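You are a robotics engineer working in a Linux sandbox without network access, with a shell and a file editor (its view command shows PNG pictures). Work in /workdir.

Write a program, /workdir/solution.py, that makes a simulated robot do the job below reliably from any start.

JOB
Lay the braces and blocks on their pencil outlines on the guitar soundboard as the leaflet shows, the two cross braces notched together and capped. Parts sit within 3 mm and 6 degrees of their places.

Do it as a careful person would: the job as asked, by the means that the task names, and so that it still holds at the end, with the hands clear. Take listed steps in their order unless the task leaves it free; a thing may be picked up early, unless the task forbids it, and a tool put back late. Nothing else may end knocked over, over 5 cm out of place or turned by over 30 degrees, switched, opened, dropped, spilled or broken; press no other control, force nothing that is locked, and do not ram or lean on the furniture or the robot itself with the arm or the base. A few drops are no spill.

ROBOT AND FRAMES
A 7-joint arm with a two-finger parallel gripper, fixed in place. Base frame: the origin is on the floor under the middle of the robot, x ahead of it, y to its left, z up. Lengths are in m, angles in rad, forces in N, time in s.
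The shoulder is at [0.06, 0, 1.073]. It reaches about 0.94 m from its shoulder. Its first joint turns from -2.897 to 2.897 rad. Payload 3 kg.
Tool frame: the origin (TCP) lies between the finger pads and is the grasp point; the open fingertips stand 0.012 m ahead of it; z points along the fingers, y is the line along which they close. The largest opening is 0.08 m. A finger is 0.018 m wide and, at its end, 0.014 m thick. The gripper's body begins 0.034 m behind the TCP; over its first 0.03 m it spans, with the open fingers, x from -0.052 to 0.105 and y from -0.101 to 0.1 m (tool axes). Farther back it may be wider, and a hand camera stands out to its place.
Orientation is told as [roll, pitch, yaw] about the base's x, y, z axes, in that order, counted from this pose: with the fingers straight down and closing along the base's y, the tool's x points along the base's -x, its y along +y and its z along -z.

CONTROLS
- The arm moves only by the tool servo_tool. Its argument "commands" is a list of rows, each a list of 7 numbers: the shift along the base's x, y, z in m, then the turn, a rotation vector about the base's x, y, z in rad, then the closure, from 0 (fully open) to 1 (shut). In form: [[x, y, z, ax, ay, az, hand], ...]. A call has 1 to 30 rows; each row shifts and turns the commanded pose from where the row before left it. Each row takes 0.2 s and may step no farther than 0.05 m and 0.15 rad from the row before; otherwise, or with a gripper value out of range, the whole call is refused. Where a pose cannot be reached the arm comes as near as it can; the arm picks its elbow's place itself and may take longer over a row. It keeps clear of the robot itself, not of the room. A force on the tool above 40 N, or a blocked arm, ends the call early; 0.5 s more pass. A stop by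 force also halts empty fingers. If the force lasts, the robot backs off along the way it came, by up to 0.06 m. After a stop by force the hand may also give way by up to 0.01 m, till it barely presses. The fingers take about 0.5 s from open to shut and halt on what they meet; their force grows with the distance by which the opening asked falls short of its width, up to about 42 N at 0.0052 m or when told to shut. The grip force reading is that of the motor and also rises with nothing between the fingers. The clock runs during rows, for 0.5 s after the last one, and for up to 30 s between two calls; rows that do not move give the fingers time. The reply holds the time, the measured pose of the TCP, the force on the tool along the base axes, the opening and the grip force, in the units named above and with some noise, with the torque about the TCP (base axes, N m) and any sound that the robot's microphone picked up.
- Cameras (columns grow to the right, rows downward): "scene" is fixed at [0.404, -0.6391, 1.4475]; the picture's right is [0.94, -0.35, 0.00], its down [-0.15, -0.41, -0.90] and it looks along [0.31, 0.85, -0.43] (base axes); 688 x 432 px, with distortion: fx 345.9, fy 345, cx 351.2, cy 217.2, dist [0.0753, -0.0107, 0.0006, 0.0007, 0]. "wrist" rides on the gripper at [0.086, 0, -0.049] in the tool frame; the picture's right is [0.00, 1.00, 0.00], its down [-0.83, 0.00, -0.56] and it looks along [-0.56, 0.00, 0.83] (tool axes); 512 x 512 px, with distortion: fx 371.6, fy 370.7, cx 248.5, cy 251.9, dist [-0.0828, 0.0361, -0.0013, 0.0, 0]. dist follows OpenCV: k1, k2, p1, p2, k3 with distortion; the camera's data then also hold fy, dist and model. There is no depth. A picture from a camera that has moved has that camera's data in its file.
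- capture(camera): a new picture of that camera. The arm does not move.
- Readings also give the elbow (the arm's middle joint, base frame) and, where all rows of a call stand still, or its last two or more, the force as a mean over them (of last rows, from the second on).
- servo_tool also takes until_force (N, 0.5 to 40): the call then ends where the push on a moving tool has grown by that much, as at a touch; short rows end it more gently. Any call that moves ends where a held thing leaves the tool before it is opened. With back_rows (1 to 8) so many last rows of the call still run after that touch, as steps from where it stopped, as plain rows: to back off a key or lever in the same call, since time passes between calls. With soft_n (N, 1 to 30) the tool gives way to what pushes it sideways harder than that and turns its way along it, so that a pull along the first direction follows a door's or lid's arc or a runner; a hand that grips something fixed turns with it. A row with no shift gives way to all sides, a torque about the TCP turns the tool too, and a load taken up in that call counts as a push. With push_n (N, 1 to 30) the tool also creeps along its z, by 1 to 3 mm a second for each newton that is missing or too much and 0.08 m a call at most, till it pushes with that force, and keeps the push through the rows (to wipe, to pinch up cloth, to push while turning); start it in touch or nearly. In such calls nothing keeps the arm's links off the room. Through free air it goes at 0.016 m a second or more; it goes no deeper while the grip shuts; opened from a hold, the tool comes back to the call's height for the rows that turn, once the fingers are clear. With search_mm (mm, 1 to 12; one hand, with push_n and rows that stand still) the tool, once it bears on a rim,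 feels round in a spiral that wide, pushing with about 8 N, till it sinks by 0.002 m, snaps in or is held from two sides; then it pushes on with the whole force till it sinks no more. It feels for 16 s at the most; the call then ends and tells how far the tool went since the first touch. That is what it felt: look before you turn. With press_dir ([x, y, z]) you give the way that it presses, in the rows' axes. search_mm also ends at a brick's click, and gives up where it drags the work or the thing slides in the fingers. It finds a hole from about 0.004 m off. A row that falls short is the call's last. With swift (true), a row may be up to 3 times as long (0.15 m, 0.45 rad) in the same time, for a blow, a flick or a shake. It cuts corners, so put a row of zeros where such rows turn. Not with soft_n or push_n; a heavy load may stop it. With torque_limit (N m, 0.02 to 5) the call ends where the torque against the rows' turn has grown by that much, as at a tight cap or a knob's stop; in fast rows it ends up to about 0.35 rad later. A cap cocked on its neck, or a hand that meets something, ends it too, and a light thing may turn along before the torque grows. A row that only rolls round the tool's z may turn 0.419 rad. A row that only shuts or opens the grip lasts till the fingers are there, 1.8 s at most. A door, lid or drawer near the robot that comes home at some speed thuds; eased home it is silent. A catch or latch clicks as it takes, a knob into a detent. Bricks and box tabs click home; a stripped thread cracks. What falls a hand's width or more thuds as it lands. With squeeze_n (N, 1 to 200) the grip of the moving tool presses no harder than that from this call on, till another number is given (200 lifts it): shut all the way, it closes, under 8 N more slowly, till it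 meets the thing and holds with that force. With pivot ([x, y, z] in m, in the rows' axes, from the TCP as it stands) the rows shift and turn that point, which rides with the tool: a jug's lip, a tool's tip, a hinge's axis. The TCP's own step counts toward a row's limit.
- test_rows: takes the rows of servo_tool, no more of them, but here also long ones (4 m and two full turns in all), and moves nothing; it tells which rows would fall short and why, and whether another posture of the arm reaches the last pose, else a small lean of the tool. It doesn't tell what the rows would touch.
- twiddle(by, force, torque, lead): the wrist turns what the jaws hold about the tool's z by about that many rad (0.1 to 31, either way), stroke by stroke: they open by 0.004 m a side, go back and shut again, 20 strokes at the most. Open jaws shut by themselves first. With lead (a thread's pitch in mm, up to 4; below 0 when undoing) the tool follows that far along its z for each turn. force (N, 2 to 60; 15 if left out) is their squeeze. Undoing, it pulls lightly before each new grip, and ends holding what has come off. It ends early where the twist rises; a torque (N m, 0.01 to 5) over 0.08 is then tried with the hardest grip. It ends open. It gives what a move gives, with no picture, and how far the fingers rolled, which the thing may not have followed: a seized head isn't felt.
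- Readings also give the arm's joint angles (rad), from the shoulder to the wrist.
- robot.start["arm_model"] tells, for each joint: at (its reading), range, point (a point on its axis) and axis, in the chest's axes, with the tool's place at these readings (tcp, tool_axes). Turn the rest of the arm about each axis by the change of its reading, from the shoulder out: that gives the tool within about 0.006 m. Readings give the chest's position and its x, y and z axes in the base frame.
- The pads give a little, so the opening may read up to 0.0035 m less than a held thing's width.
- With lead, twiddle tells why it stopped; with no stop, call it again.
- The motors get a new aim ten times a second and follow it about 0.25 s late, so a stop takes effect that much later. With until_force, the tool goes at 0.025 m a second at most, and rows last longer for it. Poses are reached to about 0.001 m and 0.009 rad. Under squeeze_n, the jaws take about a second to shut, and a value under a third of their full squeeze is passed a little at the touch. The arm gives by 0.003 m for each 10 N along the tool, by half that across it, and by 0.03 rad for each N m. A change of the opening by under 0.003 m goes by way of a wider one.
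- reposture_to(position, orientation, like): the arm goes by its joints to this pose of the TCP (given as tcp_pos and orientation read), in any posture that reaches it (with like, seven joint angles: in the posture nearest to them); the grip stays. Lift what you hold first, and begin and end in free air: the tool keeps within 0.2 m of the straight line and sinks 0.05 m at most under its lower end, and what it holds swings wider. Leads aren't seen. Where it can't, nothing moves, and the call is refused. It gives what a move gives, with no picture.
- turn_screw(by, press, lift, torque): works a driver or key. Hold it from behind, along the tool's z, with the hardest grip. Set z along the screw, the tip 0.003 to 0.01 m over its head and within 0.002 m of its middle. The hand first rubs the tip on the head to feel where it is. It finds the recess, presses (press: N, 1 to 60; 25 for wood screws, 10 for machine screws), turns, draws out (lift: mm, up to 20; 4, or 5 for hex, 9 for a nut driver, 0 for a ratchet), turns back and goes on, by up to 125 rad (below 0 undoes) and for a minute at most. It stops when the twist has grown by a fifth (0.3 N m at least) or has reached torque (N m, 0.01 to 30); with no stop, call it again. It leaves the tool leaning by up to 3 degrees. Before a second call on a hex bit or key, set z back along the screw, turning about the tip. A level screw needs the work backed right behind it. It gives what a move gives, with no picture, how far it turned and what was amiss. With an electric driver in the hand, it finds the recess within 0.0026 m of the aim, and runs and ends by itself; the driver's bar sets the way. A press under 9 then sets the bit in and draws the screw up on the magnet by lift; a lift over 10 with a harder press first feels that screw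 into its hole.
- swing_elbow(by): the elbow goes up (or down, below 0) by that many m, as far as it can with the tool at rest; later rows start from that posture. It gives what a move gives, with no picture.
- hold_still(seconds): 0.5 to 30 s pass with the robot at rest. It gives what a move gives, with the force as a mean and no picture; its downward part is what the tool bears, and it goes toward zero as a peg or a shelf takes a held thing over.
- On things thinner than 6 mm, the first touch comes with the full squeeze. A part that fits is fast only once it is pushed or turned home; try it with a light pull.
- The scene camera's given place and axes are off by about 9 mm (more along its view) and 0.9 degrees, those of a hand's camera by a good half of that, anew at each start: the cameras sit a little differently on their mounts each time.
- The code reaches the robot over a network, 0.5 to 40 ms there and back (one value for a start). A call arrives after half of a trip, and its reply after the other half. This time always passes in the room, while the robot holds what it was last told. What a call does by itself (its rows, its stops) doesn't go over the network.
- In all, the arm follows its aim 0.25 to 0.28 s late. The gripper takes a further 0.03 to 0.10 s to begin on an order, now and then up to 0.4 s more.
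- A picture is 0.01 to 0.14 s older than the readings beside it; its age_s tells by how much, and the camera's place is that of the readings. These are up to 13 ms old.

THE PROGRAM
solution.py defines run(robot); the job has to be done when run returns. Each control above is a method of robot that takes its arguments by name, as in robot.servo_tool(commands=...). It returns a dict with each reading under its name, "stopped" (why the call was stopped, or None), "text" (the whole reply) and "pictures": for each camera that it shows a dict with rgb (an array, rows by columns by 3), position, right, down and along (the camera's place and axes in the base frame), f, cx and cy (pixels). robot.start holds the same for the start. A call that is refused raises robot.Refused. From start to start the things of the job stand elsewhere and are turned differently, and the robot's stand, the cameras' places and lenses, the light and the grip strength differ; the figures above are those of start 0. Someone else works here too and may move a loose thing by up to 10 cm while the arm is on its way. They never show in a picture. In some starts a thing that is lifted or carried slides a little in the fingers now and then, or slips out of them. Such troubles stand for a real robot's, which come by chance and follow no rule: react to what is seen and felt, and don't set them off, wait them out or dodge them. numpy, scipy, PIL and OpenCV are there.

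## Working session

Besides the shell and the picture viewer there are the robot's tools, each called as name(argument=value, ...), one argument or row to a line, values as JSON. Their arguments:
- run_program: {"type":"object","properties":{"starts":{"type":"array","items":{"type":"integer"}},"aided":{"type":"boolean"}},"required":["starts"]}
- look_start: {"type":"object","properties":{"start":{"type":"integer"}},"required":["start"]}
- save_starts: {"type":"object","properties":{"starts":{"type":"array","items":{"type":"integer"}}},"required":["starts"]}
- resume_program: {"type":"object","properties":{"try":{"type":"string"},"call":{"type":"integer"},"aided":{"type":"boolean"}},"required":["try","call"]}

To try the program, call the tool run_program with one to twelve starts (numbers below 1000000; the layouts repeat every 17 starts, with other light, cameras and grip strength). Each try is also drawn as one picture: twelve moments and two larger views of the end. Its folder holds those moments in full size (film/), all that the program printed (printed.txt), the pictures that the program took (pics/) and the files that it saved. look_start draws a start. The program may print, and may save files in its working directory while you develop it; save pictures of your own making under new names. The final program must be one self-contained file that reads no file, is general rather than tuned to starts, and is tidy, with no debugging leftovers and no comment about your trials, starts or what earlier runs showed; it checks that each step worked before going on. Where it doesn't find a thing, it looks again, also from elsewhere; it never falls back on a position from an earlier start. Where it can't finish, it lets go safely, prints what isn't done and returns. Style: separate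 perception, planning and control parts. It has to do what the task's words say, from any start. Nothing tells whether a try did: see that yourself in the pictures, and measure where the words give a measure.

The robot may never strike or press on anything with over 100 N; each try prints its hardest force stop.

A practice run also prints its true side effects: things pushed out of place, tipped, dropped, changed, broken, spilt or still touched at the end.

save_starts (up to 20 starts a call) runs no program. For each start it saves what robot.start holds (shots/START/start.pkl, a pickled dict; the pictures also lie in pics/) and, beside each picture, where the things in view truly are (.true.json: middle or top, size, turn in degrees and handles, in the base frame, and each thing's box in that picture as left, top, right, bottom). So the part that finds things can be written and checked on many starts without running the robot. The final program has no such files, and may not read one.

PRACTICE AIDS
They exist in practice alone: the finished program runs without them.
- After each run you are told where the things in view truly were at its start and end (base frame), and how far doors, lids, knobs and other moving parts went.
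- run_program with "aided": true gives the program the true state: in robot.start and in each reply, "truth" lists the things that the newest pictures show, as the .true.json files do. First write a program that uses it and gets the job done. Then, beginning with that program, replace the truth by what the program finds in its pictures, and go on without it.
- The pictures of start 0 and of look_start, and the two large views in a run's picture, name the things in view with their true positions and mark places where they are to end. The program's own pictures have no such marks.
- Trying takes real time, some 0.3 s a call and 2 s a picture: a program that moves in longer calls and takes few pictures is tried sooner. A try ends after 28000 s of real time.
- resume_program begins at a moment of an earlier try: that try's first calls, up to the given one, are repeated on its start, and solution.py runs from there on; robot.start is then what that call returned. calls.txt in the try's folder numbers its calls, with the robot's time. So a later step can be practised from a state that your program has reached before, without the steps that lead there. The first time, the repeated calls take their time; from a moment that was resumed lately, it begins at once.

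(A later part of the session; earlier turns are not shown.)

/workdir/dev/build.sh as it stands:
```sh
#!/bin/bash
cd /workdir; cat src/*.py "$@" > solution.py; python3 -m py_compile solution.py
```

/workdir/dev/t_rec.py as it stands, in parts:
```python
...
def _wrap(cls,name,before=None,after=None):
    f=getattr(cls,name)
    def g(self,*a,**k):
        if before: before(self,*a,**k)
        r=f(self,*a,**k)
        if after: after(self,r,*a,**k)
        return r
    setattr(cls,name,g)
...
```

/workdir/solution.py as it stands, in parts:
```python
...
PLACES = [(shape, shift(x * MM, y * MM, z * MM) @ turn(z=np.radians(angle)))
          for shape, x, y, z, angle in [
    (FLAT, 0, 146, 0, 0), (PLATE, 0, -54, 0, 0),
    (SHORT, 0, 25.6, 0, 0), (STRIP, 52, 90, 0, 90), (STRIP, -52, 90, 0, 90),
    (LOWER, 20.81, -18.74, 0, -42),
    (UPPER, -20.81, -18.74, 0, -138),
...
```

```bash
cd /workdir && cat src/50_reach.py src/55_room.py
```

```text
# ======================================================================================
# Planning: what the arm reaches, and where to look from
# ======================================================================================

def azimuth(point):
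    return np.arctan2(point[1] - SHOULDER[1], point[0] - SHOULDER[0])


def heading_and_lean(tool):
    """The tool's turn about the vertical, as the wrist unwinds it, and its lean after that."""
    axes = tool @ FINGERS_DOWN
    middle = azimuth(tool[:3, 3]) + np.pi / 4
    heading = middle + wrap(np.arctan2(axes[1, 0] - axes[0, 1], axes[0, 0] + axes[1, 1]) - middle)
    return heading, rotation_vector(turn(z=-heading) @ axes)


def tool_pose(position, heading, lean=(0, 0, 0)):
    return shift(*position) @ turn(z=heading) @ turn(*lean) @ FINGERS_DOWN


def between(start, end, step=0.045, angle=0.13):
    """Tool poses on the straight way from start (left out) to end."""
    (first, lean_first), (last, lean_last) = heading_and_lean(start), heading_and_lean(end)
    swing = np.hypot(last - first, np.linalg.norm(lean_last - lean_first))
    count = int(np.ceil(max(np.linalg.norm(end[:3, 3] - start[:3, 3]) / step, swing / angle, 1e-6)))
    return [tool_pose(start[:3, 3] + t * (end[:3, 3] - start[:3, 3]), first + t * (last - first),
                      lean_first + t * (lean_last - lean_first))
            for t in np.arange(1, count + 1) / count]


def stood_off(tool):
    """The tool pose, shifted away from the robot as far as the folded arm needs to move at ease."""
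    outward, along = unit((tool[:3, 3] - SHOULDER) * (1, 1, 0)), tool[:3, 2]
    wrist = tool[:3, 3] - 0.207 * along - 0.088 * unit(outward - along * (outward @ along)) - SHOULDER
    missing = np.sqrt(max(0.235 ** 2 - wrist[2] ** 2, 0)) - wrist @ outward
    return shift(*max(missing, 0) * outward) @ tool


class Kinematics:
    """Where the arm is for a tool pose, in its plain posture with the elbow up."""

    LOW = np.array([-2.6, -1.5, -0.1, 0.62, -1.5, 0.0, -3.55])
    HIGH = np.array([2.6, 1.6, 0.1, 3.02, 1.5, 2.8, 2.0])

    def __init__(self, start):
        model, chest = start["arm_model"], np.array(start["chest position"])
        self.zero, self.axes = np.array(model["at"]), unit(np.array(model["axis"]))
        self.points = chest + model["point"]
        self.tool = frame(chest + model["tcp"], np.array(model["tool_axes"]).T)
        self.missed = []            # tool poses that the real arm didn't get to

    def forward(self, joints):
        """The tool's pose, and each joint's axis and a point on it."""
        moved, axes, points = np.eye(4), [], []
        for axis, point, change in zip(self.axes, self.points, joints - self.zero):
            axes.append(moved[:3, :3] @ axis)
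            points.append(apply(moved, point))
            spin = cv2.Rodrigues(axis * change)[0]
            moved = moved @ frame(point - spin @ point, spin)
        return moved @ self.tool, np.array(axes), np.array(points)

    def posture(self, tool):
        """The joint angles for this tool pose; None where the arm doesn't get there."""
        if (not 0.15 < np.linalg.norm(tool[:3, 3] - 0.207 * tool[:3, 2] - SHOULDER) < 0.81
                or any(np.abs((tool - pose) * (0.1, 0.1, 0.1, 1)).max() < 0.015 for pose in self.missed)):
            return None
        bearing, free = azimuth(tool[:3, 3]), [0, 1, 3, 4, 5, 6]
        joints = np.array([bearing, 0.4, 0, 1.8, 0, 1.0, bearing - heading_and_lean(tool)[0]])
        for _ in range(14):
            reached, axes, points = self.forward(joints)
            gap = np.r_[tool[:3, 3] - reached[:3, 3], rotation_vector(tool @ inverse(reached))]
            if np.abs(gap).max() < 0.002:
                return joints
            slopes = np.c_[np.cross(axes, reached[:3, 3] - points), axes].T[:, free]
            step = np.linalg.solve(slopes.T @ slopes + 1e-4 * np.eye(6), slopes.T @ gap)
            joints[free] += step * min(1, 0.6 / np.abs(step).max())
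            joints = np.clip(joints, self.LOW, self.HIGH)
        return None

    def forearm(self, joints):
        """Points along the forearm and through the wrist."""
        _, axes, points = self.forward(joints)
        return np.vstack([np.linspace(points[3], points[5], 6), points[5] + np.outer((-0.07, 0.07), axes[5])])


def viewpoints(eye, target, heading):
    """Tool poses that put the camera at eye, aimed at target; the handiest first."""
    axis = unit(np.asarray(target) - eye)
    right = unit(np.cross(axis, (0.8, 0.6, 0.0)) if abs(axis[2]) > 0.9 else np.cross(axis, UP))
    camera = frame(eye, np.array([right, np.cross(axis, right), axis]).T)
    tools = [camera @ turn(z=roll) @ inverse(CAMERA_SEAT) for roll in np.arange(0, 2 * np.pi, np.pi / 8)]
    costs = [abs(turned - heading) + 2 * np.linalg.norm(lean) for turned, lean in map(heading_and_lean, tools)]
    return [tools[i] for i in np.argsort(costs) if tools[i][2, 2] < -0.6]


def aimed_at(target, distance, heading, pitch):
    """The tool pose whose camera sees target from this distance."""
    tool = tool_pose((0, 0, 0), heading, (0, pitch, 0))
    return shift(*(target - apply(tool @ CAMERA_SEAT, (0, 0, distance)))) @ tool


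# ======================================================================================
# Planning: clearances, routes and grasps
# ======================================================================================

def box_points(x_range, y_range, z_range, spacing):
    """Points on the surface of a box."""
    ticks = [np.linspace(low, high, int(abs(high - low) / spacing) + 2) for low, high in (x_range, y_range, z_range)]
    points = np.stack(np.meshgrid(*ticks, indexing="ij"), axis=-1)
    outer = np.ones(points.shape[:3], bool)
    outer[1:-1, 1:-1, 1:-1] = False
    return points[outer]


@functools.cache
def finger_points(shut, opening):
    """The room (tool frame) that the fingers need between two openings."""
    tip = box_points((-0.0095, 0.0095), (shut / 2 + 0.001, opening / 2 + 0.0155), (-0.010, FINGERTIP), 0.003)
    root = box_points((-0.013, 0.013), (shut / 2 + 0.001, opening / 2 + 0.028), (-0.034, -0.012), 0.005)
    return np.vstack([tip, root, tip * (1, -1, 1), root * (1, -1, 1)])


HAND_BODY = np.vstack([box_points((-0.056, 0.109), (-0.105, 0.105), (-0.07, -0.034), 0.006),
                       box_points((-0.06, 0.06), (-0.06, 0.06), (-0.26, -0.07), 0.015)])
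ARM_GIRTH = 0.075 * unit(box_points((-1, 1), (-1, 1), (-1, 0), 0.45) - (0, 0, 0.01))


class Room:
    """A height map of the bench with the parts on it."""

    def __init__(self, bench, parts):
        self.bench, self.heights = bench, bench.ground.copy()
        self.to_board = inverse(bench.board)
        for part in parts:
            local = apply(self.to_board @ part.pose, part.shape.skin(0.7 * MM))
            np.maximum.at(self.heights, self.cells(local), local[:, 2])

    def berth(self):
        """The heights down to which the fingers keep a good distance from the parts."""
        return widened(np.where(self.heights > self.bench.ground, self.heights + 2 * MM, np.float32(-1)), 3)

    def cells(self, local):
        grid = self.bench.grid
        return tuple(np.clip(np.round((local[:, :2] - grid.origin) / grid.cell).astype(int),
                             0, np.array(grid.shape) - 1).T)

    def gap(self, pose, points, heights=None):
        """How far the points, given in this pose's frame, can sink before one of them touches."""
        local = apply(self.to_board @ pose, points)
        return (local[:, 2] - (self.heights if heights is None else heights)[self.cells(local)]).min()

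    def admits(self, tool, shut, opening):
        return self.gap(tool, finger_points(shut, opening)) > 0.7 * MM and self.gap(tool, HAND_BODY) > 3 * MM

    def crowds(self, tool, shut, opening):
        return self.gap(tool, finger_points(shut, opening), self.berth) < 0

    def reached(self, arm, *tools):
        """Whether the arm gets to all these poses with its forearm clear."""
        return all((joints := arm.posture(tool)) is not None
                   and self.gap(np.eye(4), (arm.forearm(joints)[:, None] + ARM_GIRTH).reshape(-1, 3)) > 0
                   for tool in tools)

    def worked_at(self, arm, tool):
        """Whether the arm gets to this pose from above."""
        return self.reached(arm, tool, shift(z=LIFT) @ tool, overlooking(tool))


LIFT = 0.025                # how far the tool goes straight up from a grasp


def overlooking(tool):
    return stood_off(shift(z=0.06) @ tool)


def plan_route(arm, room, start, goal, points):
    """Tool poses from start to goal: up, across and down, as low as is safe.

    points (tool frame) are all that moves with the tool.  None if no route is in reach.
    """
    margin, first, last = 0.025, heading_and_lean(start), heading_and_lean(goal)
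    middle = apply(room.bench.board, (-0.02, 0, start[2, 3] - room.bench.board[2, 3]))
    detours = [[], [tool_pose(goal[:3, 3], *first)], [tool_pose(start[:3, 3], *last)],
               [tool_pose(middle, *first), tool_pose(middle, *last)],
               [tool_pose(middle, first[0]), tool_pose(middle, last[0])]]
    routes = []
    for number, detour in enumerate(detours):
        stops = [start, *detour, goal]
        swept = [start] + [p for a, b in zip(stops, stops[1:]) for p in between(a, b, 0.012, 0.06)]
        height = max([p[2, 3] + margin - gap for p in swept if (gap := room.gap(p, points)) < margin], default=0)
        route = [stood_off(shift(z=max(0, height - p[2, 3])) @ p) for p in stops]
        routes.append((max(height, min(start[2, 3], goal[2, 3])) + 0.01 * number, route))
    for _, route in sorted(routes, key=lambda option: option[0]):
        if room.reached(arm, *(p for a, b in zip(route, route[1:]) for p in between(a, b, 0.08, 0.35))):
            return route + [goal]
    return None


@dataclass
class Move:
    """A part, how the tool holds it, and where it is then laid down."""
    part: Part
    hold: np.ndarray        # the tool's pose in the part's frame
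    goal: np.ndarray
    width: float
    opening: float
    cost: float


RELEASE_GAP = 0.005
WIDEST_GRIP = 0.06
EASY = 4.5                  # the cost up to which a move is made without looking for a better way
SLIDE_REACH = 0.006         # a part that is this near to its goal is slid there


@functools.cache
def holds(shape, stance, turning):
    """The ways to hold a part that is to be set down in this stance, the best first.

    Each is a cost, the width between the fingers and (cost, tool pose) for several depths.
    """
    options = []
    for quarter in range(4):
        facing = inverse(shape.stances[stance]) @ turn(z=quarter * np.pi / 2)
        span, width, _ = np.abs(facing[:3, :3].T) @ shape.size
        if width > WIDEST_GRIP:
            continue
        if shape in BLOCKS and not stance:
            found = block_holds(shape, span, quarter % 2)
        else:
            found = (turning_holds if turning else bar_holds)(shape, facing)
        for cost, tools in found:
            tools = [(extra, facing @ tool @ FINGERS_DOWN) for extra, tool in tools]
            options.append((cost + quarter % 2 * (0.5 if shape in BLOCKS else 3), width,
                            [t for t in tools if apply(inverse(t[1]), shape.corners)[:, 2].min() > -0.03]))
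    return sorted(options, key=lambda option: option[0])


def block_holds(shape, span, by_its_ends):
    """Near the top at any lean; for a block that lies flat, also toward the face that is up."""
    for lean, side in itertools.product(np.radians((0, 8, 16, 24, 32, 37, 40, 43, 46, 50, 55)), (1, -1)):
        for offset in span / 2 + np.array([-0.004, 0, 0.003]) if by_its_ends and lean > 0.6 else [0]:
            yield 6 * lean + offset / 0.03, [(extra, shift(side * offset, 0, shape.size[2] - depth) @ turn(y=side * lean))
                                             for extra, depth in ((0, 0.011), (0.1, 0.005), (0.2, 0.018))]


def bar_holds(shape, facing):
    """With the fingertips down beside the bar; a grip on its top edge or its very end is the last resort."""
    x, y, z = apply(inverse(facing), shape.skin(0.001)).T
    end = x.max()
    inner = [offset for offset in np.arange(-0.14, 0.141, 0.01) if abs(offset) < max(end - 0.012, MM)]
    for offset in inner + [side * (end + out) for side in (1, -1) for out in (-0.006, -0.002, 0.002) if end + out > MM]:
        top = min(z[(np.abs(x - offset) < 0.005) & (side * y > y.max() - 0.2 * MM)].max(initial=0) for side in (1, -1))
        deepest = max(MM, 0.2 * top - 0.5 * MM)
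        for lean in np.radians((0, -10, 10, -20, 20, -30, -40)):
            for extra, tips in ((0, np.arange(deepest, top - 2.4 * MM, 1.2 * MM)),
                                (EASY, [top - 2 * MM] if top > 2.99 * MM else [])):
                yield (6 * abs(lean) + abs(offset) / 0.015 + extra + EASY * (offset not in inner),
                       [(2.5 * (tip - deepest) / top, shift(offset, 0, tip + 0.0095 * abs(np.sin(lean)))
                         @ turn(y=lean) @ shift(z=FINGERTIP)) for tip in tips])


def turning_holds(shape, facing):
    """With a corner of the pads on a short part's ends, so that the hand can turn it over."""
    corners = apply(inverse(facing), shape.corners)
    middle = corners[corners[:, 1] > corners[:, 1].max() - 0.1 * MM].mean(axis=0) * (1, 0, 1)
    for lean, side in itertools.product(np.radians((46, 50, 55, 60, 66)), (1, -1)):
        yield lean, [(100 * along - 300 * depth + 1,
                      shift(*middle) @ turn(y=side * lean) @ shift(side * along, 0, FINGERTIP - depth))
                     for along, depth in itertools.product((0.005, 0.0065, 0.008), (0.0007, 0.0015, 0.0025))]


class Grasps:
    """The ways to take a part where it lies and set it down in a stance; the room must not hold the part."""

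    def __init__(self, arm, room, part, stance=0):
        self.arm, self.room, self.part = arm, room, part
        self.holds = holds(part.shape, stance, stance != part.stance)
        self.twins = [twin for twin in part.shape.twins
                      if (part.pose @ twin @ inverse(part.shape.stances[stance]))[2, 2] > -0.45]
        self.picks = functools.cache(self.picks)

    def picks(self, number):
        """(cost, twin, hold, opening) of those holds of one kind that fit the part where it lies."""
        room, picks = self.room, []
        cost, width, depths = self.holds[number]
        for twin, (extra, hold) in itertools.product(self.twins, depths):
            pick = self.part.pose @ twin @ hold
            if pick[2, 2] < -0.5 and abs(pick[2, 1]) < 0.45:
                spare = next((s for s in (0.012, 0.007) if room.admits(pick, width, width + s)), None)
                if spare and room.worked_at(self.arm, pick):
                    picks.append((cost + extra + (spare < 0.01) + room.crowds(pick, width, width + spare) + strain(pick)
                                  + 3 * (1 + pick[2, 2]) + 2 * abs(pick[2, 1]), twin, hold, width + spare))
        return sorted(picks, key=lambda pick: pick[0])

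    def move_to(self, goal, limit=np.inf):
        """The best move that also fits the part at this goal, or None."""
        room, best = self.room, None
        for number, (least, width, _) in enumerate(self.holds):
            if least >= limit:
                break
            for cost, twin, hold, opening in self.picks(number):
                place = goal @ hold
                cost += strain(place)
                if cost < limit and room.admits(place, width, width + RELEASE_GAP):
                    cost += room.crowds(place, width, width + RELEASE_GAP)
                    if cost < limit and room.worked_at(self.arm, place):
                        best, limit = Move(self.part, twin @ hold, goal @ inverse(twin), width, opening, cost), cost
        return best


def strain(tool):
    """The cost of a wrist that is wound far round, and of an arm that is tightly folded."""
    lifted = shift(z=LIFT) @ tool
    return 0.1 * abs(heading_and_lean(tool)[0] - azimuth(tool[:3, 3]) - 0.6) + 120 * np.linalg.norm(stood_off(lifted) - lifted)


def plan_grasp(arm, room, part, goal, limit=np.inf):
    return Grasps(arm, room, part).move_to(goal, limit)


def roomy_spots(room, size, parts, spots):
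    """Those of the (rank, level frame on the board) where a part of this size has room, the best first."""
    bench, scored = room.bench, []
    taken = np.vstack([apply(inverse(bench.board) @ p.pose, p.shape.skin(0.02))[:, :2] for p in parts]
                      + [along_outline(WORKBOARD, 0.02)[0]])
    length, width = size[:2] + (0.012, 0.024)
    around = box_points((-length / 2, length / 2), (-width / 2, width / 2), (0, 0.001), 0.004)
    for rank, spot in spots:
        corners = placed_outline(spot, rectangle(min(length, 0.12 + 0.3 * length), width))
        if room.gap(bench.board @ spot, around) > -0.5 * MM and apply(spot, around)[:, 0].min() > BENCH_FRONT:
            scored.append((rank - np.linalg.norm(corners[:, None] - taken, axis=2).min(), bench.board @ spot))
    chosen = []
    for _, spot in sorted(scored, key=lambda option: option[0]):
        if len(chosen) < 64 and not any(np.abs((spot - other) * (0.1, 0.1, 0.1, 1)).max() < 0.05 for other in chosen):
            chosen.append(spot)
    return chosen


def flat_spots(bench, size):
    """Level frames at many headings on bare felt, else on the soundboard."""
    foot = rectangle(min(size[0], 0.1 + 0.3 * size[0]) + 0.02, size[1] + 0.02)
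    surfaces = [(mat @ shift(z=MAT_Z), 0) for mat in bench.mats] + [(shift(y=-0.11), 1)]
    for (surface, rank), x, y, eighth in itertools.product(surfaces, np.arange(-0.12, 0.121, 0.03),
                                                          np.arange(-0.075, 0.076, 0.015), range(8)):
        spot = surface @ shift(x, y) @ turn(z=eighth * np.pi / 4)
        if np.allclose(bench.ground_at(placed_outline(spot, foot)), spot[2, 3]):
            yield rank, spot


def edge_spots(bench, size):
    """Level frames in which a bar lies across the edge of a mat, with a little under half of it sticking out."""
    for mat, quarter, half_turn in itertools.product(bench.mats, range(4), (0, np.pi)):
        out, along = np.roll(MAT_SIZE, quarter) / 2
        for y in np.arange(0.03 - along, along - 0.029, 0.02):
            yield 0, mat @ turn(z=quarter * np.pi / 2) @ shift(out - 0.016, y, MAT_Z) @ turn(z=half_turn)


def settlings(size, turned):
    """(cost, pose) of the ways to let a part go; one that is turned over may be left to drop the last bit."""
    if not turned:
        return [(0, np.eye(4))]
    options = []
    for share, drop in itertools.product((0, 0.45, -0.45, 0.7, -0.7), (0, 0.002, 0.004, 0.006)):
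        edge, angle = shift(y=-np.sign(share) * size[1] / 2), share * np.arctan2(size[1], size[2])
        if drop == 0 or size[2] < 0.02:
            options.append((2 * abs(share) + 300 * drop, shift(z=drop) @ edge @ turn(x=angle) @ inverse(edge)))
    return sorted(options, key=lambda option: option[0])


def plan_parking(arm, bench, parts, part, stance, suits=lambda pose: True, spots=flat_spots):
    """A move that sets the part down on a free spot in this stance, where that suits what is to follow."""
    others, rest = [other for other in parts if other is not part], part.shape.stances[stance]
    grasps, best = Grasps(arm, Room(bench, others), part, stance), None
    size = np.abs(rest[:3, :3]) @ part.shape.size
    for rank, spot in enumerate(roomy_spots(grasps.room, size, others, spots(bench, size))):
        if best and (rank % 16 == 0 or best.cost < 1):
            break
        for handicap, settling in settlings(size, stance != part.stance):
            move = grasps.move_to(spot @ settling @ rest, best.cost - handicap - 0.3 if best else np.inf)
            if move and suits(spot @ rest):
                best = replace(move, cost=move.cost + handicap)
    return best


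@dataclass
class Roll:
    """A bar that has fallen over, the stroke of one finger that rolls it on, and how it then lies."""
    part: Part
    stroke: list
    goal: np.ndarray


ROLL_OPENING = 0.07


def plan_roll(arm, room, part):
    """The pad of the slanted hand scoops up one side of a bar where that sticks out over an edge."""
    rolls = []
    for half_turn in (0, np.pi):
        axes = part.level @ turn(z=half_turn)
        _, width, height = np.ptp(apply(inverse(axes), part.corners), axis=0)
        edge = axes @ shift(0, width / 2, -height / 2)
        goal = edge @ shift(y=0.003) @ turn(x=-np.pi / 2) @ inverse(edge) @ part.pose
        if (part.pose[2, 2] > -0.7 and Part(part.shape, goal).stance != 0
                or room.gap(goal, widened_skin(part.shape, 0.004)) < -1.5 * MM):
            continue
        x, y, _ = apply(inverse(edge) @ part.pose, part.shape.skin(0.001)).T
        for offset, slant, facing in itertools.product(np.arange(-0.045, 0.046, 0.005), (0.5, 0.42), (0, np.pi)):
            corner, reach = np.array([offset, y[np.abs(x - offset) < 0.008].min(), 0]), apply(turn(x=slant), (0, 0, -0.003))
            tips = [corner + reach - (0, 0.005, 0)] + [apply(turn(x=-angle), corner) + reach + (0, 0.0024 * angle, 0)
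                                                       for angle in np.linspace(0, 1.3, 7)]
            stroke = [edge @ shift(*tip) @ turn(x=slant) @ shift(0, ROLL_OPENING / 2, FINGERTIP) @ turn(z=facing) @ FINGERS_DOWN
                      for tip in tips]
            if all(room.admits(shift(z=-0.5 * MM) @ tool @ shift(x=slack), ROLL_OPENING - 0.002, ROLL_OPENING)
                   for tool in stroke for slack in (-0.002, 0.002)) and room.worked_at(arm, stroke[0]):
                rolls.append((strain(stroke[0]) + 30 * abs(offset) - 10 * slant, Roll(part, stroke, goal)))
    return min(rolls, key=lambda option: option[0])[1] if rolls else None


def plan_raising(arm, bench, parts, part):
    """The next step in standing a fallen part up: a roll, a turn in the hand, or a move to where there is room for it."""
    def raising(pose):
        lying = Part(part.shape, pose)
        if short:
            upside_down = part.shape.stances[part.stance][2, 2] < 0
            return plan_parking(arm, bench, others + [lying], lying, 1 if upside_down else 0)
        return plan_roll(arm, Room(bench, others), lying) if set_level(lying, bench, 1.5 * MM) else None

    others, short = [other for other in parts if other is not part], part.shape.size[0] < WIDEST_GRIP
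    if step := raising(part.pose):
        return replace(step, part=part)
    return plan_parking(arm, bench, parts, part, part.stance, raising, flat_spots if short else edge_spots)


def plan_move(arm, bench, parts, loose, part, goal):
    """The next step toward the goal: straight there, by way of a free spot, or to clear the way."""
    def clear_away(other):
        for _ in parts:
            other = next((p for p in parts if p is not other and covers(bench, p, other)), other)
        return plan_parking(arm, bench, parts, other, other.stance)

    others = [other for other in parts if other is not part]
    room, neighbours = Room(bench, others), [other for other in loose if other is not part]
    if not lies_at(part, goal, SLIDE_REACH):
        for other in neighbours:
            if (covers(bench, other, part)
                    or Room(bench, [other]).gap(goal @ shift(z=MM), widened_skin(part.shape, 0.7 * MM)) < 0):
                return clear_away(other)
    if part.stance:
        return plan_raising(arm, bench, parts, part)
    direct = plan_grasp(arm, room, part, goal)
    if direct and (direct.cost < EASY or lies_at(part, goal, SLIDE_REACH)):
        return direct
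    for other in sorted(neighbours, key=lambda p: np.linalg.norm(p.middle - part.middle)):
        if (other.shape in BLOCKS or not direct) and min(np.linalg.norm(other.middle[:2] - p[:2])
                                                         for p in (part.middle, goal[:3, 3])) < 0.2:
            freed = Room(bench, [p for p in others if p is not other])
            if plan_grasp(arm, freed, part, goal, EASY if direct else np.inf) and (move := clear_away(other)):
                return move
    return plan_parking(arm, bench, parts, part, 0,
                        lambda spot: plan_grasp(arm, room, Part(part.shape, spot), goal, EASY)) or direct


def covers(bench, part, other):
    """Whether the part lies over some of the other."""
    if np.linalg.norm(part.middle - other.middle) > (part.shape.size[0] + other.shape.size[0]) / 2 + 0.02:
        return False
    upper, lower = (Room(bench, [p]).heights for p in (part, other))
    return opened((upper > lower + MM) & (lower > bench.ground), 3).any()


def lap(pose):
    """The foot of the notch of a cross brace in this pose."""
    return apply(pose, (NOTCH_AT, 0, 0))


def widened_skin(shape, by):
    return (shape.skin(0.002) - shape.middle) * (1 + np.array([2 * by, 2 * by, 0]) / shape.size) + shape.middle


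def roomy_side(room, move):
    """The small level shift from the goal at which the part comes down clear of its neighbours."""
    skin, fingers = widened_skin(move.part.shape, 3.5 * MM), finger_points(move.width, move.width + 0.003)
    shifts = [np.eye(4)] + [shift(*offset) for radius in (2 * MM, 3.5 * MM) for offset in circle(radius)[::4]]
    return max(shifts, key=lambda aside: min(room.gap(aside @ move.goal, skin), -3 * MM,
                                             room.gap(aside @ move.goal @ move.hold, fingers)))


def plan_view(arm, room, start, eye, target, points):
    """A tool pose whose camera is at eye, or near it, and aimed at target; None if the arm gets to none."""
    outward = unit((eye - SHOULDER) * (1, 1, 0))
    for out, up in sorted(itertools.product(np.arange(-0.3, 0.16, 0.03), (0, 0.04, 0.08)), key=lambda o: np.hypot(*o)):
        for tool in viewpoints(eye + out * outward + up * UP, target, heading_and_lean(start)[0]):
            if np.allclose(stood_off(tool), tool) and room.gap(tool, points) > 0.025 and room.reached(arm, tool):
                return tool
    return None


def centred(part, tool):
    """The part's pose once the pads have shut on it and lined it up between them."""
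    axes = part.pose[:3, :3]
    across = axes[:, np.abs(tool[:3, 1] @ axes).argmax()]
    across = across * np.sign(across @ tool[:3, 1])
    pivot = tool[:3, 3] + across * ((part.middle - tool[:3, 3]) @ across)
    return shift(*tool[:3, 3]) @ turn(*np.cross(across, tool[:3, 1])) @ shift(*-pivot) @ part.pose


def lies_at(part, goal, within):
    """Whether the part's middle is this near to the goal's, and it is hardly turned against it."""
    gap = part.middle - apply(goal, part.shape.middle)
    turned = min(np.linalg.norm(rotation_vector(inverse(goal) @ part.pose @ twin)) for twin in part.shape.twins)
    return (np.hypot(*gap[:2]) < within and abs(gap[2]) < 2 * MM
            and turned < min(0.03 * within / MM, 3 * within / part.shape.size[0]))
```

```bash
cd /workdir && cat src/60_control.py src/65_scout.py
```

```text
# ======================================================================================
# Control: the arm and the hand
# ======================================================================================

class Arm:
    """Moves the tool through poses, and keeps the last readings.

    Rows are steps of the commanded pose, which the robot doesn't tell; aim is an estimate
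    of it, drawn toward the measured pose after each call.
    """

    def __init__(self, robot):
        self.robot, self.kinematics = robot, Kinematics(robot.start)
        self.reading = robot.start
        self.aim = self.pose
        self.closure = max(0.0, 1 - self.opening / FULL_OPENING)
        self.held_width = None

    @property
    def pose(self):
        axes = Rotation.from_euler("xyz", self.reading["orientation"]).as_matrix()
        return frame(self.reading["tcp_pos"], axes) @ FINGERS_DOWN

    @property
    def opening(self):
        return self.reading["width"]

    def error(self, goal):
        """The shift and the turn that are left to the goal."""
        return goal[:3, 3] - self.pose[:3, 3], rotation_vector(goal @ inverse(self.pose))

    def send(self, path, **options):
        """One call along a path that begins at the aim; tells why it was stopped, if it was."""
        rows = [[*(b[:3, 3] - a[:3, 3]), *rotation_vector(b @ inverse(a)), self.closure] for a, b in zip(path, path[1:])]
        self.reading = self.robot.servo_tool(commands=np.array(rows).tolist(), **options)
        stopped, (gap, spin) = self.reading["stopped"], self.error(path[-1])
        travel = np.abs(path[-1] - path[0]).max()
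        if stopped or np.linalg.norm(gap) > 4 * MM or np.linalg.norm(spin) > 0.03:
            share = 1
        else:
            share = 0 if travel == 0 else 0.35 if travel < 0.03 else 0.1
        self.aim = frame(path[-1][:3, 3] - share * gap, (turn(*-share * spin) @ path[-1])[:3, :3])
        if self.held_width and ("left the tool" in (stopped or "") or self.opening < 0.4 * self.held_width):
            self.held_width = None
            raise Dropped("the part slipped out of the fingers")
        return stopped

    def follow(self, poses, step=0.045, **options):
        """Go through the poses on straight lines; tells why it was stopped, if it was."""
        for _ in range(12):
            path, reached = [self.aim], 0
            for pose in poses:
                path += between(path[-1], pose, step)
                reached += len(path) <= 31
            stopped = self.send(path[:31], **options)
            poses = poses[reached:]
            if stopped or not poses:
                return stopped
        raise FellShort("the arm makes no headway")

    def go(self, poses, step=0.045):
        """Move through free air."""
        for last_try in (False, True):
            stopped = self.follow(poses, step)
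            if stopped:
                raise Trouble(f"the arm was stopped: {stopped}")
            gap, spin = self.error(poses[-1])
            if np.linalg.norm(gap) < 0.008 and np.linalg.norm(spin) < 0.06:
                return
            if last_try or np.linalg.norm(gap) > 0.04:
                self.kinematics.missed += poses[-1:] * (not self.tangled)
                raise FellShort("the arm fell short")
            poses = poses[-1:]

    def rise(self, height, step=0.006):
        self.follow([shift(z=height) @ self.aim], step)

    def travel(self, route, step=0.045):
        """Go along a route leg by leg, keeping the elbow up."""
        for goal in route:
            legs = between(self.aim, goal, 0.35, 1.3)
            for pose in legs if np.abs(goal - self.aim).max() > 0.003 else []:
                self.go([pose], step)
                _, shoulder, swing, elbow = self.reading["joint angles"][:4]
                if abs(swing) > 0.7 and abs(np.sin(swing) * shoulder) > 0.1 and elbow < 2.9:
                    self.try_to(self.robot.swing_elbow, by=0.3)

    def try_to(self, control, **arguments):
        """Call a control that changes the arm's posture; tells whether it was taken."""
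        try:
            self.reading = control(**arguments)
        except self.robot.Refused:
            return False
        self.aim = self.pose
        return True

    @property
    def tangled(self):
        """Whether the joints have drifted far from the plain posture."""
        return abs(self.reading["joint angles"][2]) > 1.5

    def untangle(self, bearing):
        """Go up into free air, and into the plain posture over the bench at this bearing."""
        home = tool_pose(apply(turn(z=bearing), (0.42, 0, -0.07)) + SHOULDER, bearing + 0.5)
        self.rise(LIFT)
        self.follow([stood_off(shift(z=max(0, 0.95 - self.pose[2, 3])) @ self.aim)], 0.03)
        self.follow([shift(*home[:3, 3] - self.aim[:3, 3]) @ self.aim], 0.03)
        if not self.try_to(self.robot.reposture_to, position=home[:3, 3].tolist(), orientation=[0, 0, bearing + 0.5],
                           like=self.kinematics.posture(home).tolist()):
            self.follow([home], 0.03)

    def settle(self, goal, within, tries=5):
        """The joints stick a little, so nudge the tool till it rests near enough."""
        for _ in range(tries):
            self.go([goal])
            gap, spin = self.error(goal)
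            if np.abs(gap).max() < within and np.abs(spin).max() < 0.008:
                return

    def feel(self, goal, force, step=0.001):
        """Creep toward the goal till something bears on the tool; tells whether something did."""
        return self.follow([goal], step, until_force=force) is not None

    def open_to(self, opening):
        self.closure, self.held_width = float(np.clip(1 - opening / FULL_OPENING, 0, 1)), None
        self.send([self.aim] * 3)

    def shut(self, squeeze):
        self.closure = 1.0
        if self.send([self.aim] * 5, squeeze_n=squeeze):
            self.send([self.aim] * 5)
        self.held_width = self.opening

    def move_to(self, goal, room, points, step=0.045):
        """Travel to the goal over all that is in the room; points are what moves with the tool."""
        for last_try in (False, True):
            if last_try or self.tangled:
                self.untangle(azimuth(room.bench.board[:3, 3]))
            route = plan_route(self.kinematics, room, self.aim, goal, points)
            try:
                if route is None:
                    raise FellShort("there is no way for the arm")
                return self.travel(route, step)
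            except FellShort:
                if last_try:
                    raise

    def hand_points(self):
        return np.vstack([HAND_BODY, finger_points(0, round(self.opening, 2) + 0.005)])

    def picture(self):
        self.send([self.aim] * 2)
        return View(self.robot.capture(camera="wrist")["pictures"]["wrist"], self.pose, self.opening)


# ======================================================================================
# Control: taking the camera round
# ======================================================================================

CRISP_ENOUGH = 0.3


class Scout:
    """Looks with the hand camera, and keeps what is known of the bench and the parts."""

    def __init__(self, arm):
        self.arm, self.parts, self.doubted, self.mirages = arm, [], [], []
        self.calibration = self.board = self.bench = None

    def others(self, part):
        return [other for other in self.parts if other is not part]

    def room(self, without=None):
        return Room(self.bench, self.others(without))

    def find_board(self):
        """Find the soundboard in the scene camera's picture, then measure it from all sides."""
        arm = self.arm
        scene = View(arm.robot.start["pictures"]["scene"])
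        for aside in (0.9, -0.9, None):
            try:
                self.measure_board(find_soundboard(scene, shift(SHOULDER[0], 0, USUAL_HEIGHT), 0.85)[1])
                return
            except Trouble:
                if aside is None:
                    raise
            arm.travel([shift(z=0.1) @ arm.aim, tool_pose(SHOULDER + apply(turn(z=aside), (0.4, 0, 0.1)), aside)])
            scene = View(arm.robot.capture(camera="scene")["pictures"]["scene"])

    def measure_board(self, board):
        arm, bearing = self.arm, azimuth(board[:3, 3])
        arm.travel([shift(z=max(0, 1.08 - arm.pose[2, 3])) @ arm.pose, aimed_at(board[:3, 3], 0.38, bearing, 0.45)])
        views = [arm.picture()]
        score, board = find_soundboard(views[0], board, 0.12)
        if score < 0.4:
            raise Trouble("the soundboard isn't in view")
        for distance, heading, pitch in [(0.26, -1.5, 0), (0.22, -0.6, 0.45), (0.22, 0.3, 0), (0.26, 1.5, 0),
                                         (0.30, 2.9, 0.1), (0.24, 1.2, 0.5)]:
            arm.travel([aimed_at(board[:3, 3], distance, bearing + heading, pitch)])
            views.append(arm.picture())
        self.calibration = Calibration(views, board)
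        self.board = self.calibration.board
        self.bench = Bench(self.board)

    def picture(self):
        return self.calibration.correct(self.arm.picture())

    def look(self, eye, target):
        """The view from about there, in a list; the list is empty if the arm can't get there."""
        arm, room = self.arm, self.room()
        tool = plan_view(arm.kinematics, room, arm.aim, eye, target, arm.hand_points())
        try:
            if tool is not None:
                arm.move_to(tool, room, arm.hand_points())
                return [self.picture()]
        except FellShort:
            pass
        return []

    def look_round(self, axes, distance, bearings):
        """Views of a level frame's origin from these sides."""
        return [view for bearing in bearings for view in
                self.look(apply(axes @ turn(z=bearing), distance * np.array([0.57, 0, 0.82])), axes[:3, 3])]

    def survey(self, keep=(), height=0.34):
        """Go over the whole bench, and find everything anew but the parts to keep."""
        self.arm.open_to(FULL_OPENING)
        views = []
        for row, x in enumerate((0.13, -0.02, -0.17)):
            for y in np.linspace(-0.55, 0.55, round(2.04 / height))[::1 - 2 * (row % 2)]:
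                views += self.look(apply(self.board, (x, 0.93 * y, height)), apply(self.board, (1.15 * x + 0.03, y, 0)))
        risers, self.bench = self.bench.risers, Bench(self.board, views)
        for riser in risers:
            self.bench.add_riser(riser)
        self.parts, self.doubted, self.mirages = list(keep), [], []
        self.search(views)

    def search(self, views):
        """Enter the missing parts that these views show."""
        wanted = [shape for shape, _ in PLACES]
        for part in self.parts:
            if part.shape in wanted:
                wanted.remove(part.shape)
        found = find_parts(views, self.bench, wanted, self.parts + self.mirages)
        for part in found:
            self.parts.append(set_level(part, self.bench, 4 * MM) or part)
            self.bench.note_riser_under(self.parts[-1])
        return found

    def search_near(self, point):
        self.arm.open_to(FULL_OPENING)
        axes = shift(*point[:2], self.board[2, 3]) @ turn(z=azimuth(point))
        return self.search(self.look_round(axes, 0.3, (-2.5, -1.3, 0, 1.3, 2.5)))

    def examine(self, part):
        """Measure a part from three sides; if it is gone, look for it round about.

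        What the wide views show again and the close ones don't bear out is a mirage.
        """
        distance = max(0.16, 0.85 * part.shape.size[0]) + part.shape.size[2]
        for _ in range(3):
            views = self.look_round(part.level, distance, (1.9, 0.3, -1.25))
            found = identify(part, views, self.others(part) + self.bench.risers, self.bench)
            if found.fit < CRISP_ENOUGH:
                break
            off_centre = np.linalg.norm(found.middle - part.middle) > 0.015
            part.shape, part.pose, part.sure = found.shape, found.pose, not off_centre
            if part.sure:
                return self.bench.note_riser_under(part)
        self.parts.remove(part)
        if any(overlap(part, other) for other in self.doubted):
            self.mirages.append(part)
        self.doubted.append(part)
        self.search_near(part.middle)
        raise Trouble(f"the {part.shape.name} isn't where it was seen")

    def still_there(self, part):
        """Whether a picture from where the arm is shows the part where it was measured."""
        views, others = [self.picture()], self.others(part) + self.bench.risers
        check = fit_part(part, views, others, RESTING * 0.1, (10, 6, 4))
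        return check.fit > 0.3 and part.shape.distance(slid_into_place(check, views, others).pose, part.pose) < 4 * MM

    def review(self, parts):
        """Those of the parts on the soundboard that views all round it don't show as they were."""
        self.arm.open_to(FULL_OPENING)
        views = [view for y, bearings in ((0.1, (0.2, 1.6, 2.9)), (-0.1, (3.4, -1.6, -0.2)))
                 for view in self.look_round(self.board @ shift(y=y), 0.27, bearings)]
        changed = []
        for part in parts:
            others = self.others(part)
            check = fit_part(fit_part(part, views, others, RESTING, (6, 4)), views, others, RESTING, (3, 2, 1.5), sharp=True)
            if crispness(check, views, others) < CRISP_ENOUGH or not lies_at(check, part.pose, MM):
                changed.append(part)
        return changed
```

```bash
cd /workdir && cat src/67_hands.py src/70_job.py; cat dev/lib.py
```

```text
# ======================================================================================
# Control: handling the parts
# ======================================================================================

SQUEEZE = 20
HOVER = 0.028


class NotchSearch:
    """The odds for where the notches meet, as shifts along the two braces, after each tap."""

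    SHIFTS = np.arange(-0.008, 0.0081, 0.0001)

    def __init__(self):
        prior = (1 + np.square(self.SHIFTS / (0.9 * MM))) ** -1.5
        self.odds, self.half_in = np.outer(prior, prior), False

    def best(self):
        chances = ndimage.gaussian_filter(self.odds, 2.5)
        return self.SHIFTS[list(np.unravel_index(chances.argmax(), chances.shape))]

    def missed(self, shifts, half_in):
        """One notch alone lets the brace in halfway; from then on the lower brace follows that way."""
        first, second = 0.9 * np.exp(-np.square((self.SHIFTS - np.array(shifts)[:, None]) / (0.35 * MM)))
        first = first[:, None]
        if not half_in:
            self.odds *= (1 - first) * (1 - second)
        elif self.half_in:
            self.odds *= 1 - first * second - 0.1 * np.maximum(first, second)
        else:
            self.odds *= first * (1 - second) + second * (1 - first) + 0.003
        self.half_in = half_in


class Handler:
    """Picks parts up and lays them down."""

    def __init__(self, arm, scout):
        self.arm, self.scout = arm, scout

    def carry(self, move):
        """Make the move; a part that can't be laid at its goal goes back to where it was."""
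        part = move.part
        held = self.take(move)
        try:
            try:
                self.bring(move, held)
            except Dropped:
                raise
            except Trouble:
                self.put_back(move, held)
                raise
        except Dropped:
            spot = self.arm.pose[:3, 3]
            self.scout.parts.remove(part)
            self.arm.rise(0.05)
            self.scout.search_near(spot)
            raise

    def approach(self, part, pick, opening):
        """Bring the open fingers down on both sides of the part."""
        arm = self.arm
        arm.move_to(overlooking(pick), self.scout.room(), arm.hand_points())
        arm.open_to(opening)
        if not self.scout.still_there(part):
            raise Trouble(f"the {part.shape.name} has been moved")
        if not np.allclose(overlooking(pick)[:2], pick[:2]):
            arm.go([shift(z=LIFT) @ pick], 0.005)
        depth = part.corners[:, 2].max() - apply(pick, finger_points(opening, opening))[:, 2].min()
        above = shift(z=min(0.006 + depth, arm.pose[2, 3] - pick[2, 3])) @ pick
        if not arm.feel(above, 5, 0.005):
            arm.settle(above, 0.8 * MM)
            arm.feel(pick, 3, 0.002)
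        if arm.error(pick)[0][2] < -2 * MM:
            arm.rise(LIFT)
            raise Trouble(f"the fingers met something over the {part.shape.name}")

    def take(self, move):
        """Grip the part; gives its pose in the tool's frame."""
        arm, part = self.arm, move.part
        self.approach(part, part.pose @ move.hold, move.opening)
        arm.shut(SQUEEZE)
        if not -3.5 * MM < arm.opening - move.width < 1.5 * MM:
            self.let_go(move.opening)
            raise Trouble(f"the fingers didn't shut on the {part.shape.name}")
        return inverse(arm.pose) @ centred(part, arm.pose)

    def bring(self, move, held):
        arm, part, room = self.arm, move.part, self.scout.room(without=move.part)
        place = move.goal @ inverse(held)
        lower = next((other for other in self.scout.parts if part.shape is UPPER and other.shape is LOWER
                      and np.linalg.norm(lap(other.pose) - lap(move.goal)) < SLIDE_REACH), None)
        if lies_at(part, move.goal, SLIDE_REACH):
            self.slide(place)
        elif lower:
            over = shift(*(lap(lower.pose) - lap(move.goal))[:2]) @ place
            self.lift_to(shift(z=HOVER) @ over, room, held, part)
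            self.mate(over, np.array([move.goal[:3, 0], lower.pose[:3, 0]]))
            self.slide(place)
        else:
            aside = roomy_side(room, move)
            self.lift_to(shift(z=HOVER) @ aside @ place, room, held, part)
            self.set_down(place, aside)
        part.pose = shift(z=move.goal[2, 3] - (arm.pose @ held)[2, 3]) @ arm.pose @ held
        if lower:
            lower.pose = shift(*(lap(part.pose) - lap(lower.pose))[:2]) @ lower.pose
        spare = next((s for s in (0.012, 0.008) if room.admits(place, move.width, move.width + s + 0.002)
                      and not room.crowds(place, move.width, move.width + s)), RELEASE_GAP)
        self.let_go(move.width + spare)

    def put_back(self, move, held):
        """Set the held part down where it was taken, or failing that, right under the hand."""
        arm, part = self.arm, move.part
        place = part.pose @ inverse(held)
        try:
            self.lift_to(shift(z=HOVER) @ place, self.scout.room(without=part), held, part)
        except FellShort:
            place = shift(z=self.scout.board[2, 3] + BENCH_Z - (arm.pose @ held)[2, 3]) @ arm.pose
        arm.feel(shift(z=-0.006) @ place, 2.5, 0.002)
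        part.pose = arm.pose @ held
        self.let_go(move.opening)

    def lift_to(self, goal, room, held, part):
        arm = self.arm
        arm.rise(LIFT, 0.005)
        arm.move_to(goal, room, np.vstack([arm.hand_points(), apply(held, part.shape.skin(0.003))]), 0.03)

    def set_down(self, place, aside):
        arm = self.arm
        touched = arm.feel(shift(z=0.005) @ aside @ place, 3, 0.002)
        for _ in range(4):
            height = arm.pose[2, 3] - place[2, 3] + 0.003 if touched else 0.005
            arm.settle(shift(z=height) @ place, 0.6 * MM)
            touched = arm.feel(shift(z=-0.006) @ place, 2.5)
            if np.abs(arm.error(place)[0][:2]).max() < 0.8 * MM:
                break

    def slide(self, place):
        """Shift the held part to its place while it barely clears the soundboard."""
        arm = self.arm
        for _ in range(4):
            gap, spin = arm.error(place)
            if np.abs(gap[:2]).max() < 0.5 * MM and abs(spin[2]) < 0.01:
                break
            arm.settle(shift(z=1.5 * MM - gap[2]) @ place, 0.4 * MM)
            arm.feel(shift(z=-0.003) @ place, 2.5)

    def mate(self, place, directions):
        """Tap the upper cross brace on the lower one till both notches take."""
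        arm, search, height = self.arm, NotchSearch(), HOVER - 0.006
        for _ in range(40):
            target = shift(*search.best() @ directions) @ place
            arm.settle(shift(z=height) @ target, 0.4 * MM, tries=4)
            arm.feel(shift(z=-0.003) @ target, 3)
            gap = -arm.error(place)[0]
            if gap[2] < 3.5 * MM:
                return
            search.missed(np.linalg.solve(directions[:, :2].T, gap[:2]), half_in=gap[2] < 12 * MM)
            height = gap[2] + 0.002
        raise Trouble("the notches don't meet")

    def roll(self, roll):
        arm, start = self.arm, roll.stroke[0]
        self.approach(roll.part, start, ROLL_OPENING)
        arm.settle(start, 0.5 * MM)
        arm.go(roll.stroke[1:], 0.0015)
        roll.part.pose = roll.goal
        arm.go([shift(*(start - roll.stroke[1])[:3, 3]) @ arm.aim], 0.002)
        arm.rise(LIFT)

    def let_go(self, opening):
        self.arm.open_to(min(opening, FULL_OPENING))
        self.arm.rise(LIFT)


# ======================================================================================
# The job
# ======================================================================================

TRIES = 24                  # steps that are spent on one place before it is given up
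CLOSE, CLOSE_ENOUGH = 1.3 * MM, 2.1 * MM


class Job:
    def __init__(self, robot):
        self.arm = Arm(robot)
        self.scout = Scout(self.arm)
        self.handler = Handler(self.arm, self.scout)
        self.laid = {}
        self.tries, self.layings = [0] * len(PLACES), [0] * len(PLACES)
        self.moves = self.surveys = 0

    def work(self):
        """Lay all parts, then look them over and put them right till nothing more needs moving."""
        self.scout.find_board()
        self.scout.survey()
        self.fill_places()
        for _ in range(5):
            moves = self.moves
            self.review()
            self.fill_places()
            if self.moves == moves:
                return

    def fill_places(self):
        while (number := self.next_place()) is not None:
            self.tries[number] += 1
            try:
                self.step(number)
            except Trouble as trouble:
                print(f"Trying again: {trouble}.")
                if isinstance(trouble, Dropped):
                    self.review()
            self.laid = {n: part for n, part in self.laid.items() if part in self.scout.parts}

    def review(self):
        """Look the laid parts over; those that may have changed are no longer counted as laid."""
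        changed = self.scout.review(list(self.laid.values())) if self.laid else []
        for number in [n for n, part in self.laid.items() if part in changed]:
            del self.laid[number]
            self.tries[number] = min(self.tries[number], TRIES - 2)

    def next_place(self):
        """The first open place in the leaflet's order that can be worked on."""
        for number, (shape, _) in enumerate(PLACES):
            if (number not in self.laid and self.tries[number] < TRIES
                    and (shape not in ON_THE_LAP or number - 1 in self.laid)):
                return number
        return None

    def step(self, number):
        """Measure the part for this place, and move it on unless it lies there."""
        scout, (shape, place) = self.scout, PLACES[number]
        goal = scout.board @ place
        part = self.choose(number, goal)
        scout.examine(part)
        if part.shape is not shape:
            return
        if lies_at(part, goal, CLOSE if self.layings[number] < 2 else CLOSE_ENOUGH):
            self.laid[number], self.layings[number] = part, 2
            return
        measured = [part]
        while True:
            loose = [p for p in scout.parts if not any(p is q for n, q in self.laid.items() if n < number)]
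            move = plan_move(self.arm.kinematics, scout.bench, scout.parts, loose, part, goal)
            if move is None:
                self.tries[number] += 5
                raise Trouble(f"there is no way to hold the {shape.name}")
            if move.part in measured:
                break
            scout.examine(move.part)
            measured.append(move.part)
        self.laid = {n: p for n, p in self.laid.items() if p is not move.part}
        self.moves += 1
        (self.handler.roll if isinstance(move, Roll) else self.handler.carry)(move)
        self.layings[number] += lies_at(part, goal, SLIDE_REACH)

    def choose(self, number, goal):
        """The nearest loose part that is, or may be, of the place's shape; the bench is searched if none is known."""
        shape = PLACES[number][0]
        kin = next((group for group in (*LOOKALIKES, NOTCHES) if shape in group), ())
        for searched in (False, True):
            parts = [p for p in self.scout.parts if p not in self.laid.values()
                     and (p.shape is shape or p.shape in kin and not p.sure)
                     and not any(lies_at(p, self.scout.board @ place, SLIDE_REACH)
                                 for n, (other, place) in enumerate(PLACES) if n != number and other is p.shape)]
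            if parts:
                return min(parts, key=lambda p: (p.shape is not shape, np.linalg.norm(p.middle - goal[:3, 3])))
            if not searched:
                self.surveys += 1
                self.scout.survey(self.laid.values(), 0.26 if self.surveys % 2 else 0.31)
        self.tries[number] += 5
        raise Trouble(f"no {shape.name} is in sight")


def run(robot):
    job = Job(robot)
    try:
        job.work()
    except Trouble as trouble:
        print(f"Stopped: {trouble}.")
    undone = [shape.name for number, (shape, _) in enumerate(PLACES) if number not in job.laid]
    print("Not laid: " + ", ".join(undone) if undone else "All parts lie on their outlines.")
import sys,pickle,glob,time,os,json
sys.path.insert(0,'/workdir/dev')
from mont import mont
for _f in sorted(glob.glob('/workdir/src/*.py')): exec(compile(open(_f).read(),_f,'exec'))
np.set_printoptions(suppress=True,linewidth=170,precision=3)
NAMES={'rosewood bridge plate':PLATE,'wide flat brace':FLAT,'soundhole strip':STRIP,'short soundhole block':SHORT,'lower cross brace':LOWER,'upper cross brace':UPPER,'rosewood lap cap':CAP,'thick upper bar':THICK,'long tone bar':TONE,'neck block':NECK,'tail block':TAIL,'finger brace':FINGER}
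class Rec:
    def __init__(self,i):
        f=i if isinstance(i,str) and not i.isdigit() else f'/workdir/rec/{i}.pkl'
        if os.path.isdir(f): f+='/rec.pkl'
        self.r=r=pickle.load(open(f,'rb')); self.log=r['log']; self.tags=[l['tag'] for l in self.log]
        self.calviews=[self.raw(n) for n,t in enumerate(self.tags) if t=='cal']
        self.cal=Calibration(self.calviews,r['board']); self.board=self.cal.board
        self.truth=[]
        for l in [r]+[l for l in self.log if l['tag'] in('cal','survey')][:25]:
            for t in l['truth'] or []:
                if t['name'] in NAMES and not any(t['name']==u['name'] and np.allclose(t['centre'],u['centre'],atol=0.003) for u in self.truth): self.truth.append(t)
    def raw(self,n): l=self.log[n]; return View(l['pic'],l['tool'],l['opening'])
    def view(self,n): return self.cal.correct(self.raw(n))
    def views(self,tag,most=30): return [self.view(n) for n in [n for n,t in enumerate(self.tags) if t==tag][:most]]
def tpose(t):
    s=NAMES[t['name']]; yaw=t['yaw']+(90 if s in(PLATE,NECK,TAIL) else 0)
    return shift(*t['centre'])@turn(z=np.radians(yaw))@shift(*-s.middle)
def u8(a): return np.clip(a,0,255).astype(np.uint8)[...,::-1].copy()
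def draw(part,view,size=330,others=(),marks=None,gain=1.3):
    px=view.project(part.corners); c=(px.max(0)+px.min(0))/2; h=min(np.ptp(px,axis=0).max()/2+14,256); c=np.clip(c,h,512-h); k=size/(2*h)
    M=np.array([[k,0,(h-c[0])*k],[0,k,(h-c[1])*k]])
    im=cv2.warpAffine(u8(view.rgb*gain),M,(size,size),flags=cv2.INTER_CUBIC)
    pts,pix,out,ol,room=visible_edges(part,view,others,0.002)
    for p,o in zip(pix,ol): cv2.circle(im,tuple(np.round((M@[*p,1])*16).astype(int)),10,(255,255,0) if o else (255,0,255),-1,cv2.LINE_AA,4)
    return im
SH={s.name:s for s in NAMES.values()}
def scene(i):
    r=pickle.load(open(f'/workdir/rec/{i}.scene','rb')); b=Bench(r['board']); b.ground=np.round(r['ground'].astype(np.float32),3); b.mats=r['mats']
    return Kinematics(pickle.load(open(f'/workdir/shots/{i%17}/start.pkl','rb'))),b,[Part(SH[n],p) for n,p in r['parts']]
def desc(p,b):
    loc=inverse(b.board)@p.pose
    return '%s %s up %s'%(p.shape.name,(apply(inverse(b.board),p.middle)*1e3).round(1),loc[2,:3].round(2))
def state(run,n,kin=None):
    """kinematics, bench, parts of a logged run at the last snapshot with at most n pictures"""
    R=Rec(run); b=Bench(R.board,R.views('survey')); st=[s for s in R.r['states'] if s[0]<=n][-1]
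    for size,pose in st[2]: b.add_riser(Part(min(RISERS.values(),key=lambda s:np.abs(s.size-size).sum()),pose))
    i=int(run.split('start')[-1])%17
    return R,Kinematics(pickle.load(open(f'/workdir/shots/{i}/start.pkl','rb'))),b,[Part(SH[m],p,sure=s) for m,p,s in st[1]]
def show(g,b):
    if g is None: return 'None'
    if isinstance(g,Roll): return 'ROLL '+desc(g.part,b)+' at %s'%(apply(inverse(b.board),g.stroke[0][:3,3])*1e3).round()
    return '%s -> %s hold %s lean %.0f/%.0f w %.0f/%.0f cost %.1f'%(g.part.shape.name,desc(Part(g.part.shape,g.goal),b)[len(g.part.shape.name):],(g.hold[:3,3]*1e3).round(1),*(np.degrees(np.arccos(np.clip(-(q@g.hold)[2,2],-1,1))) for q in (g.part.pose,g.goal)),g.width*1e3,g.opening*1e3,g.cost)
def settle(p,b):
    q=set_level(p,b,0.012)
    if q: p.pose=q.pose
def chain(kin,b,parts,p,goal,loose=None):
    for k in range(6):
        t=time.time(); g=plan_move(kin,b,parts,loose or parts,p,goal); print('   ',show(g,b),'%.1fs'%(time.time()-t),flush=True)
        if g is None: return False
        g.part.pose=g.goal; settle(g.part,b)
        if lies_at(p,goal,0.001): return True
```

```bash
cd /workdir && cat > dev/t_only.py <<'EOF'

ONLY=[2,9,10]
def _only(s,r,*a):
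    for n in range(len(PLACES)):
        if n not in ONLY: s.tries[n]=99
_wrap(Job,'__init__',None,_only)
EOF
dev/build.sh dev/t_rec.py dev/t_only.py && wc -l solution.py
```

```text
2111 solution.py
```

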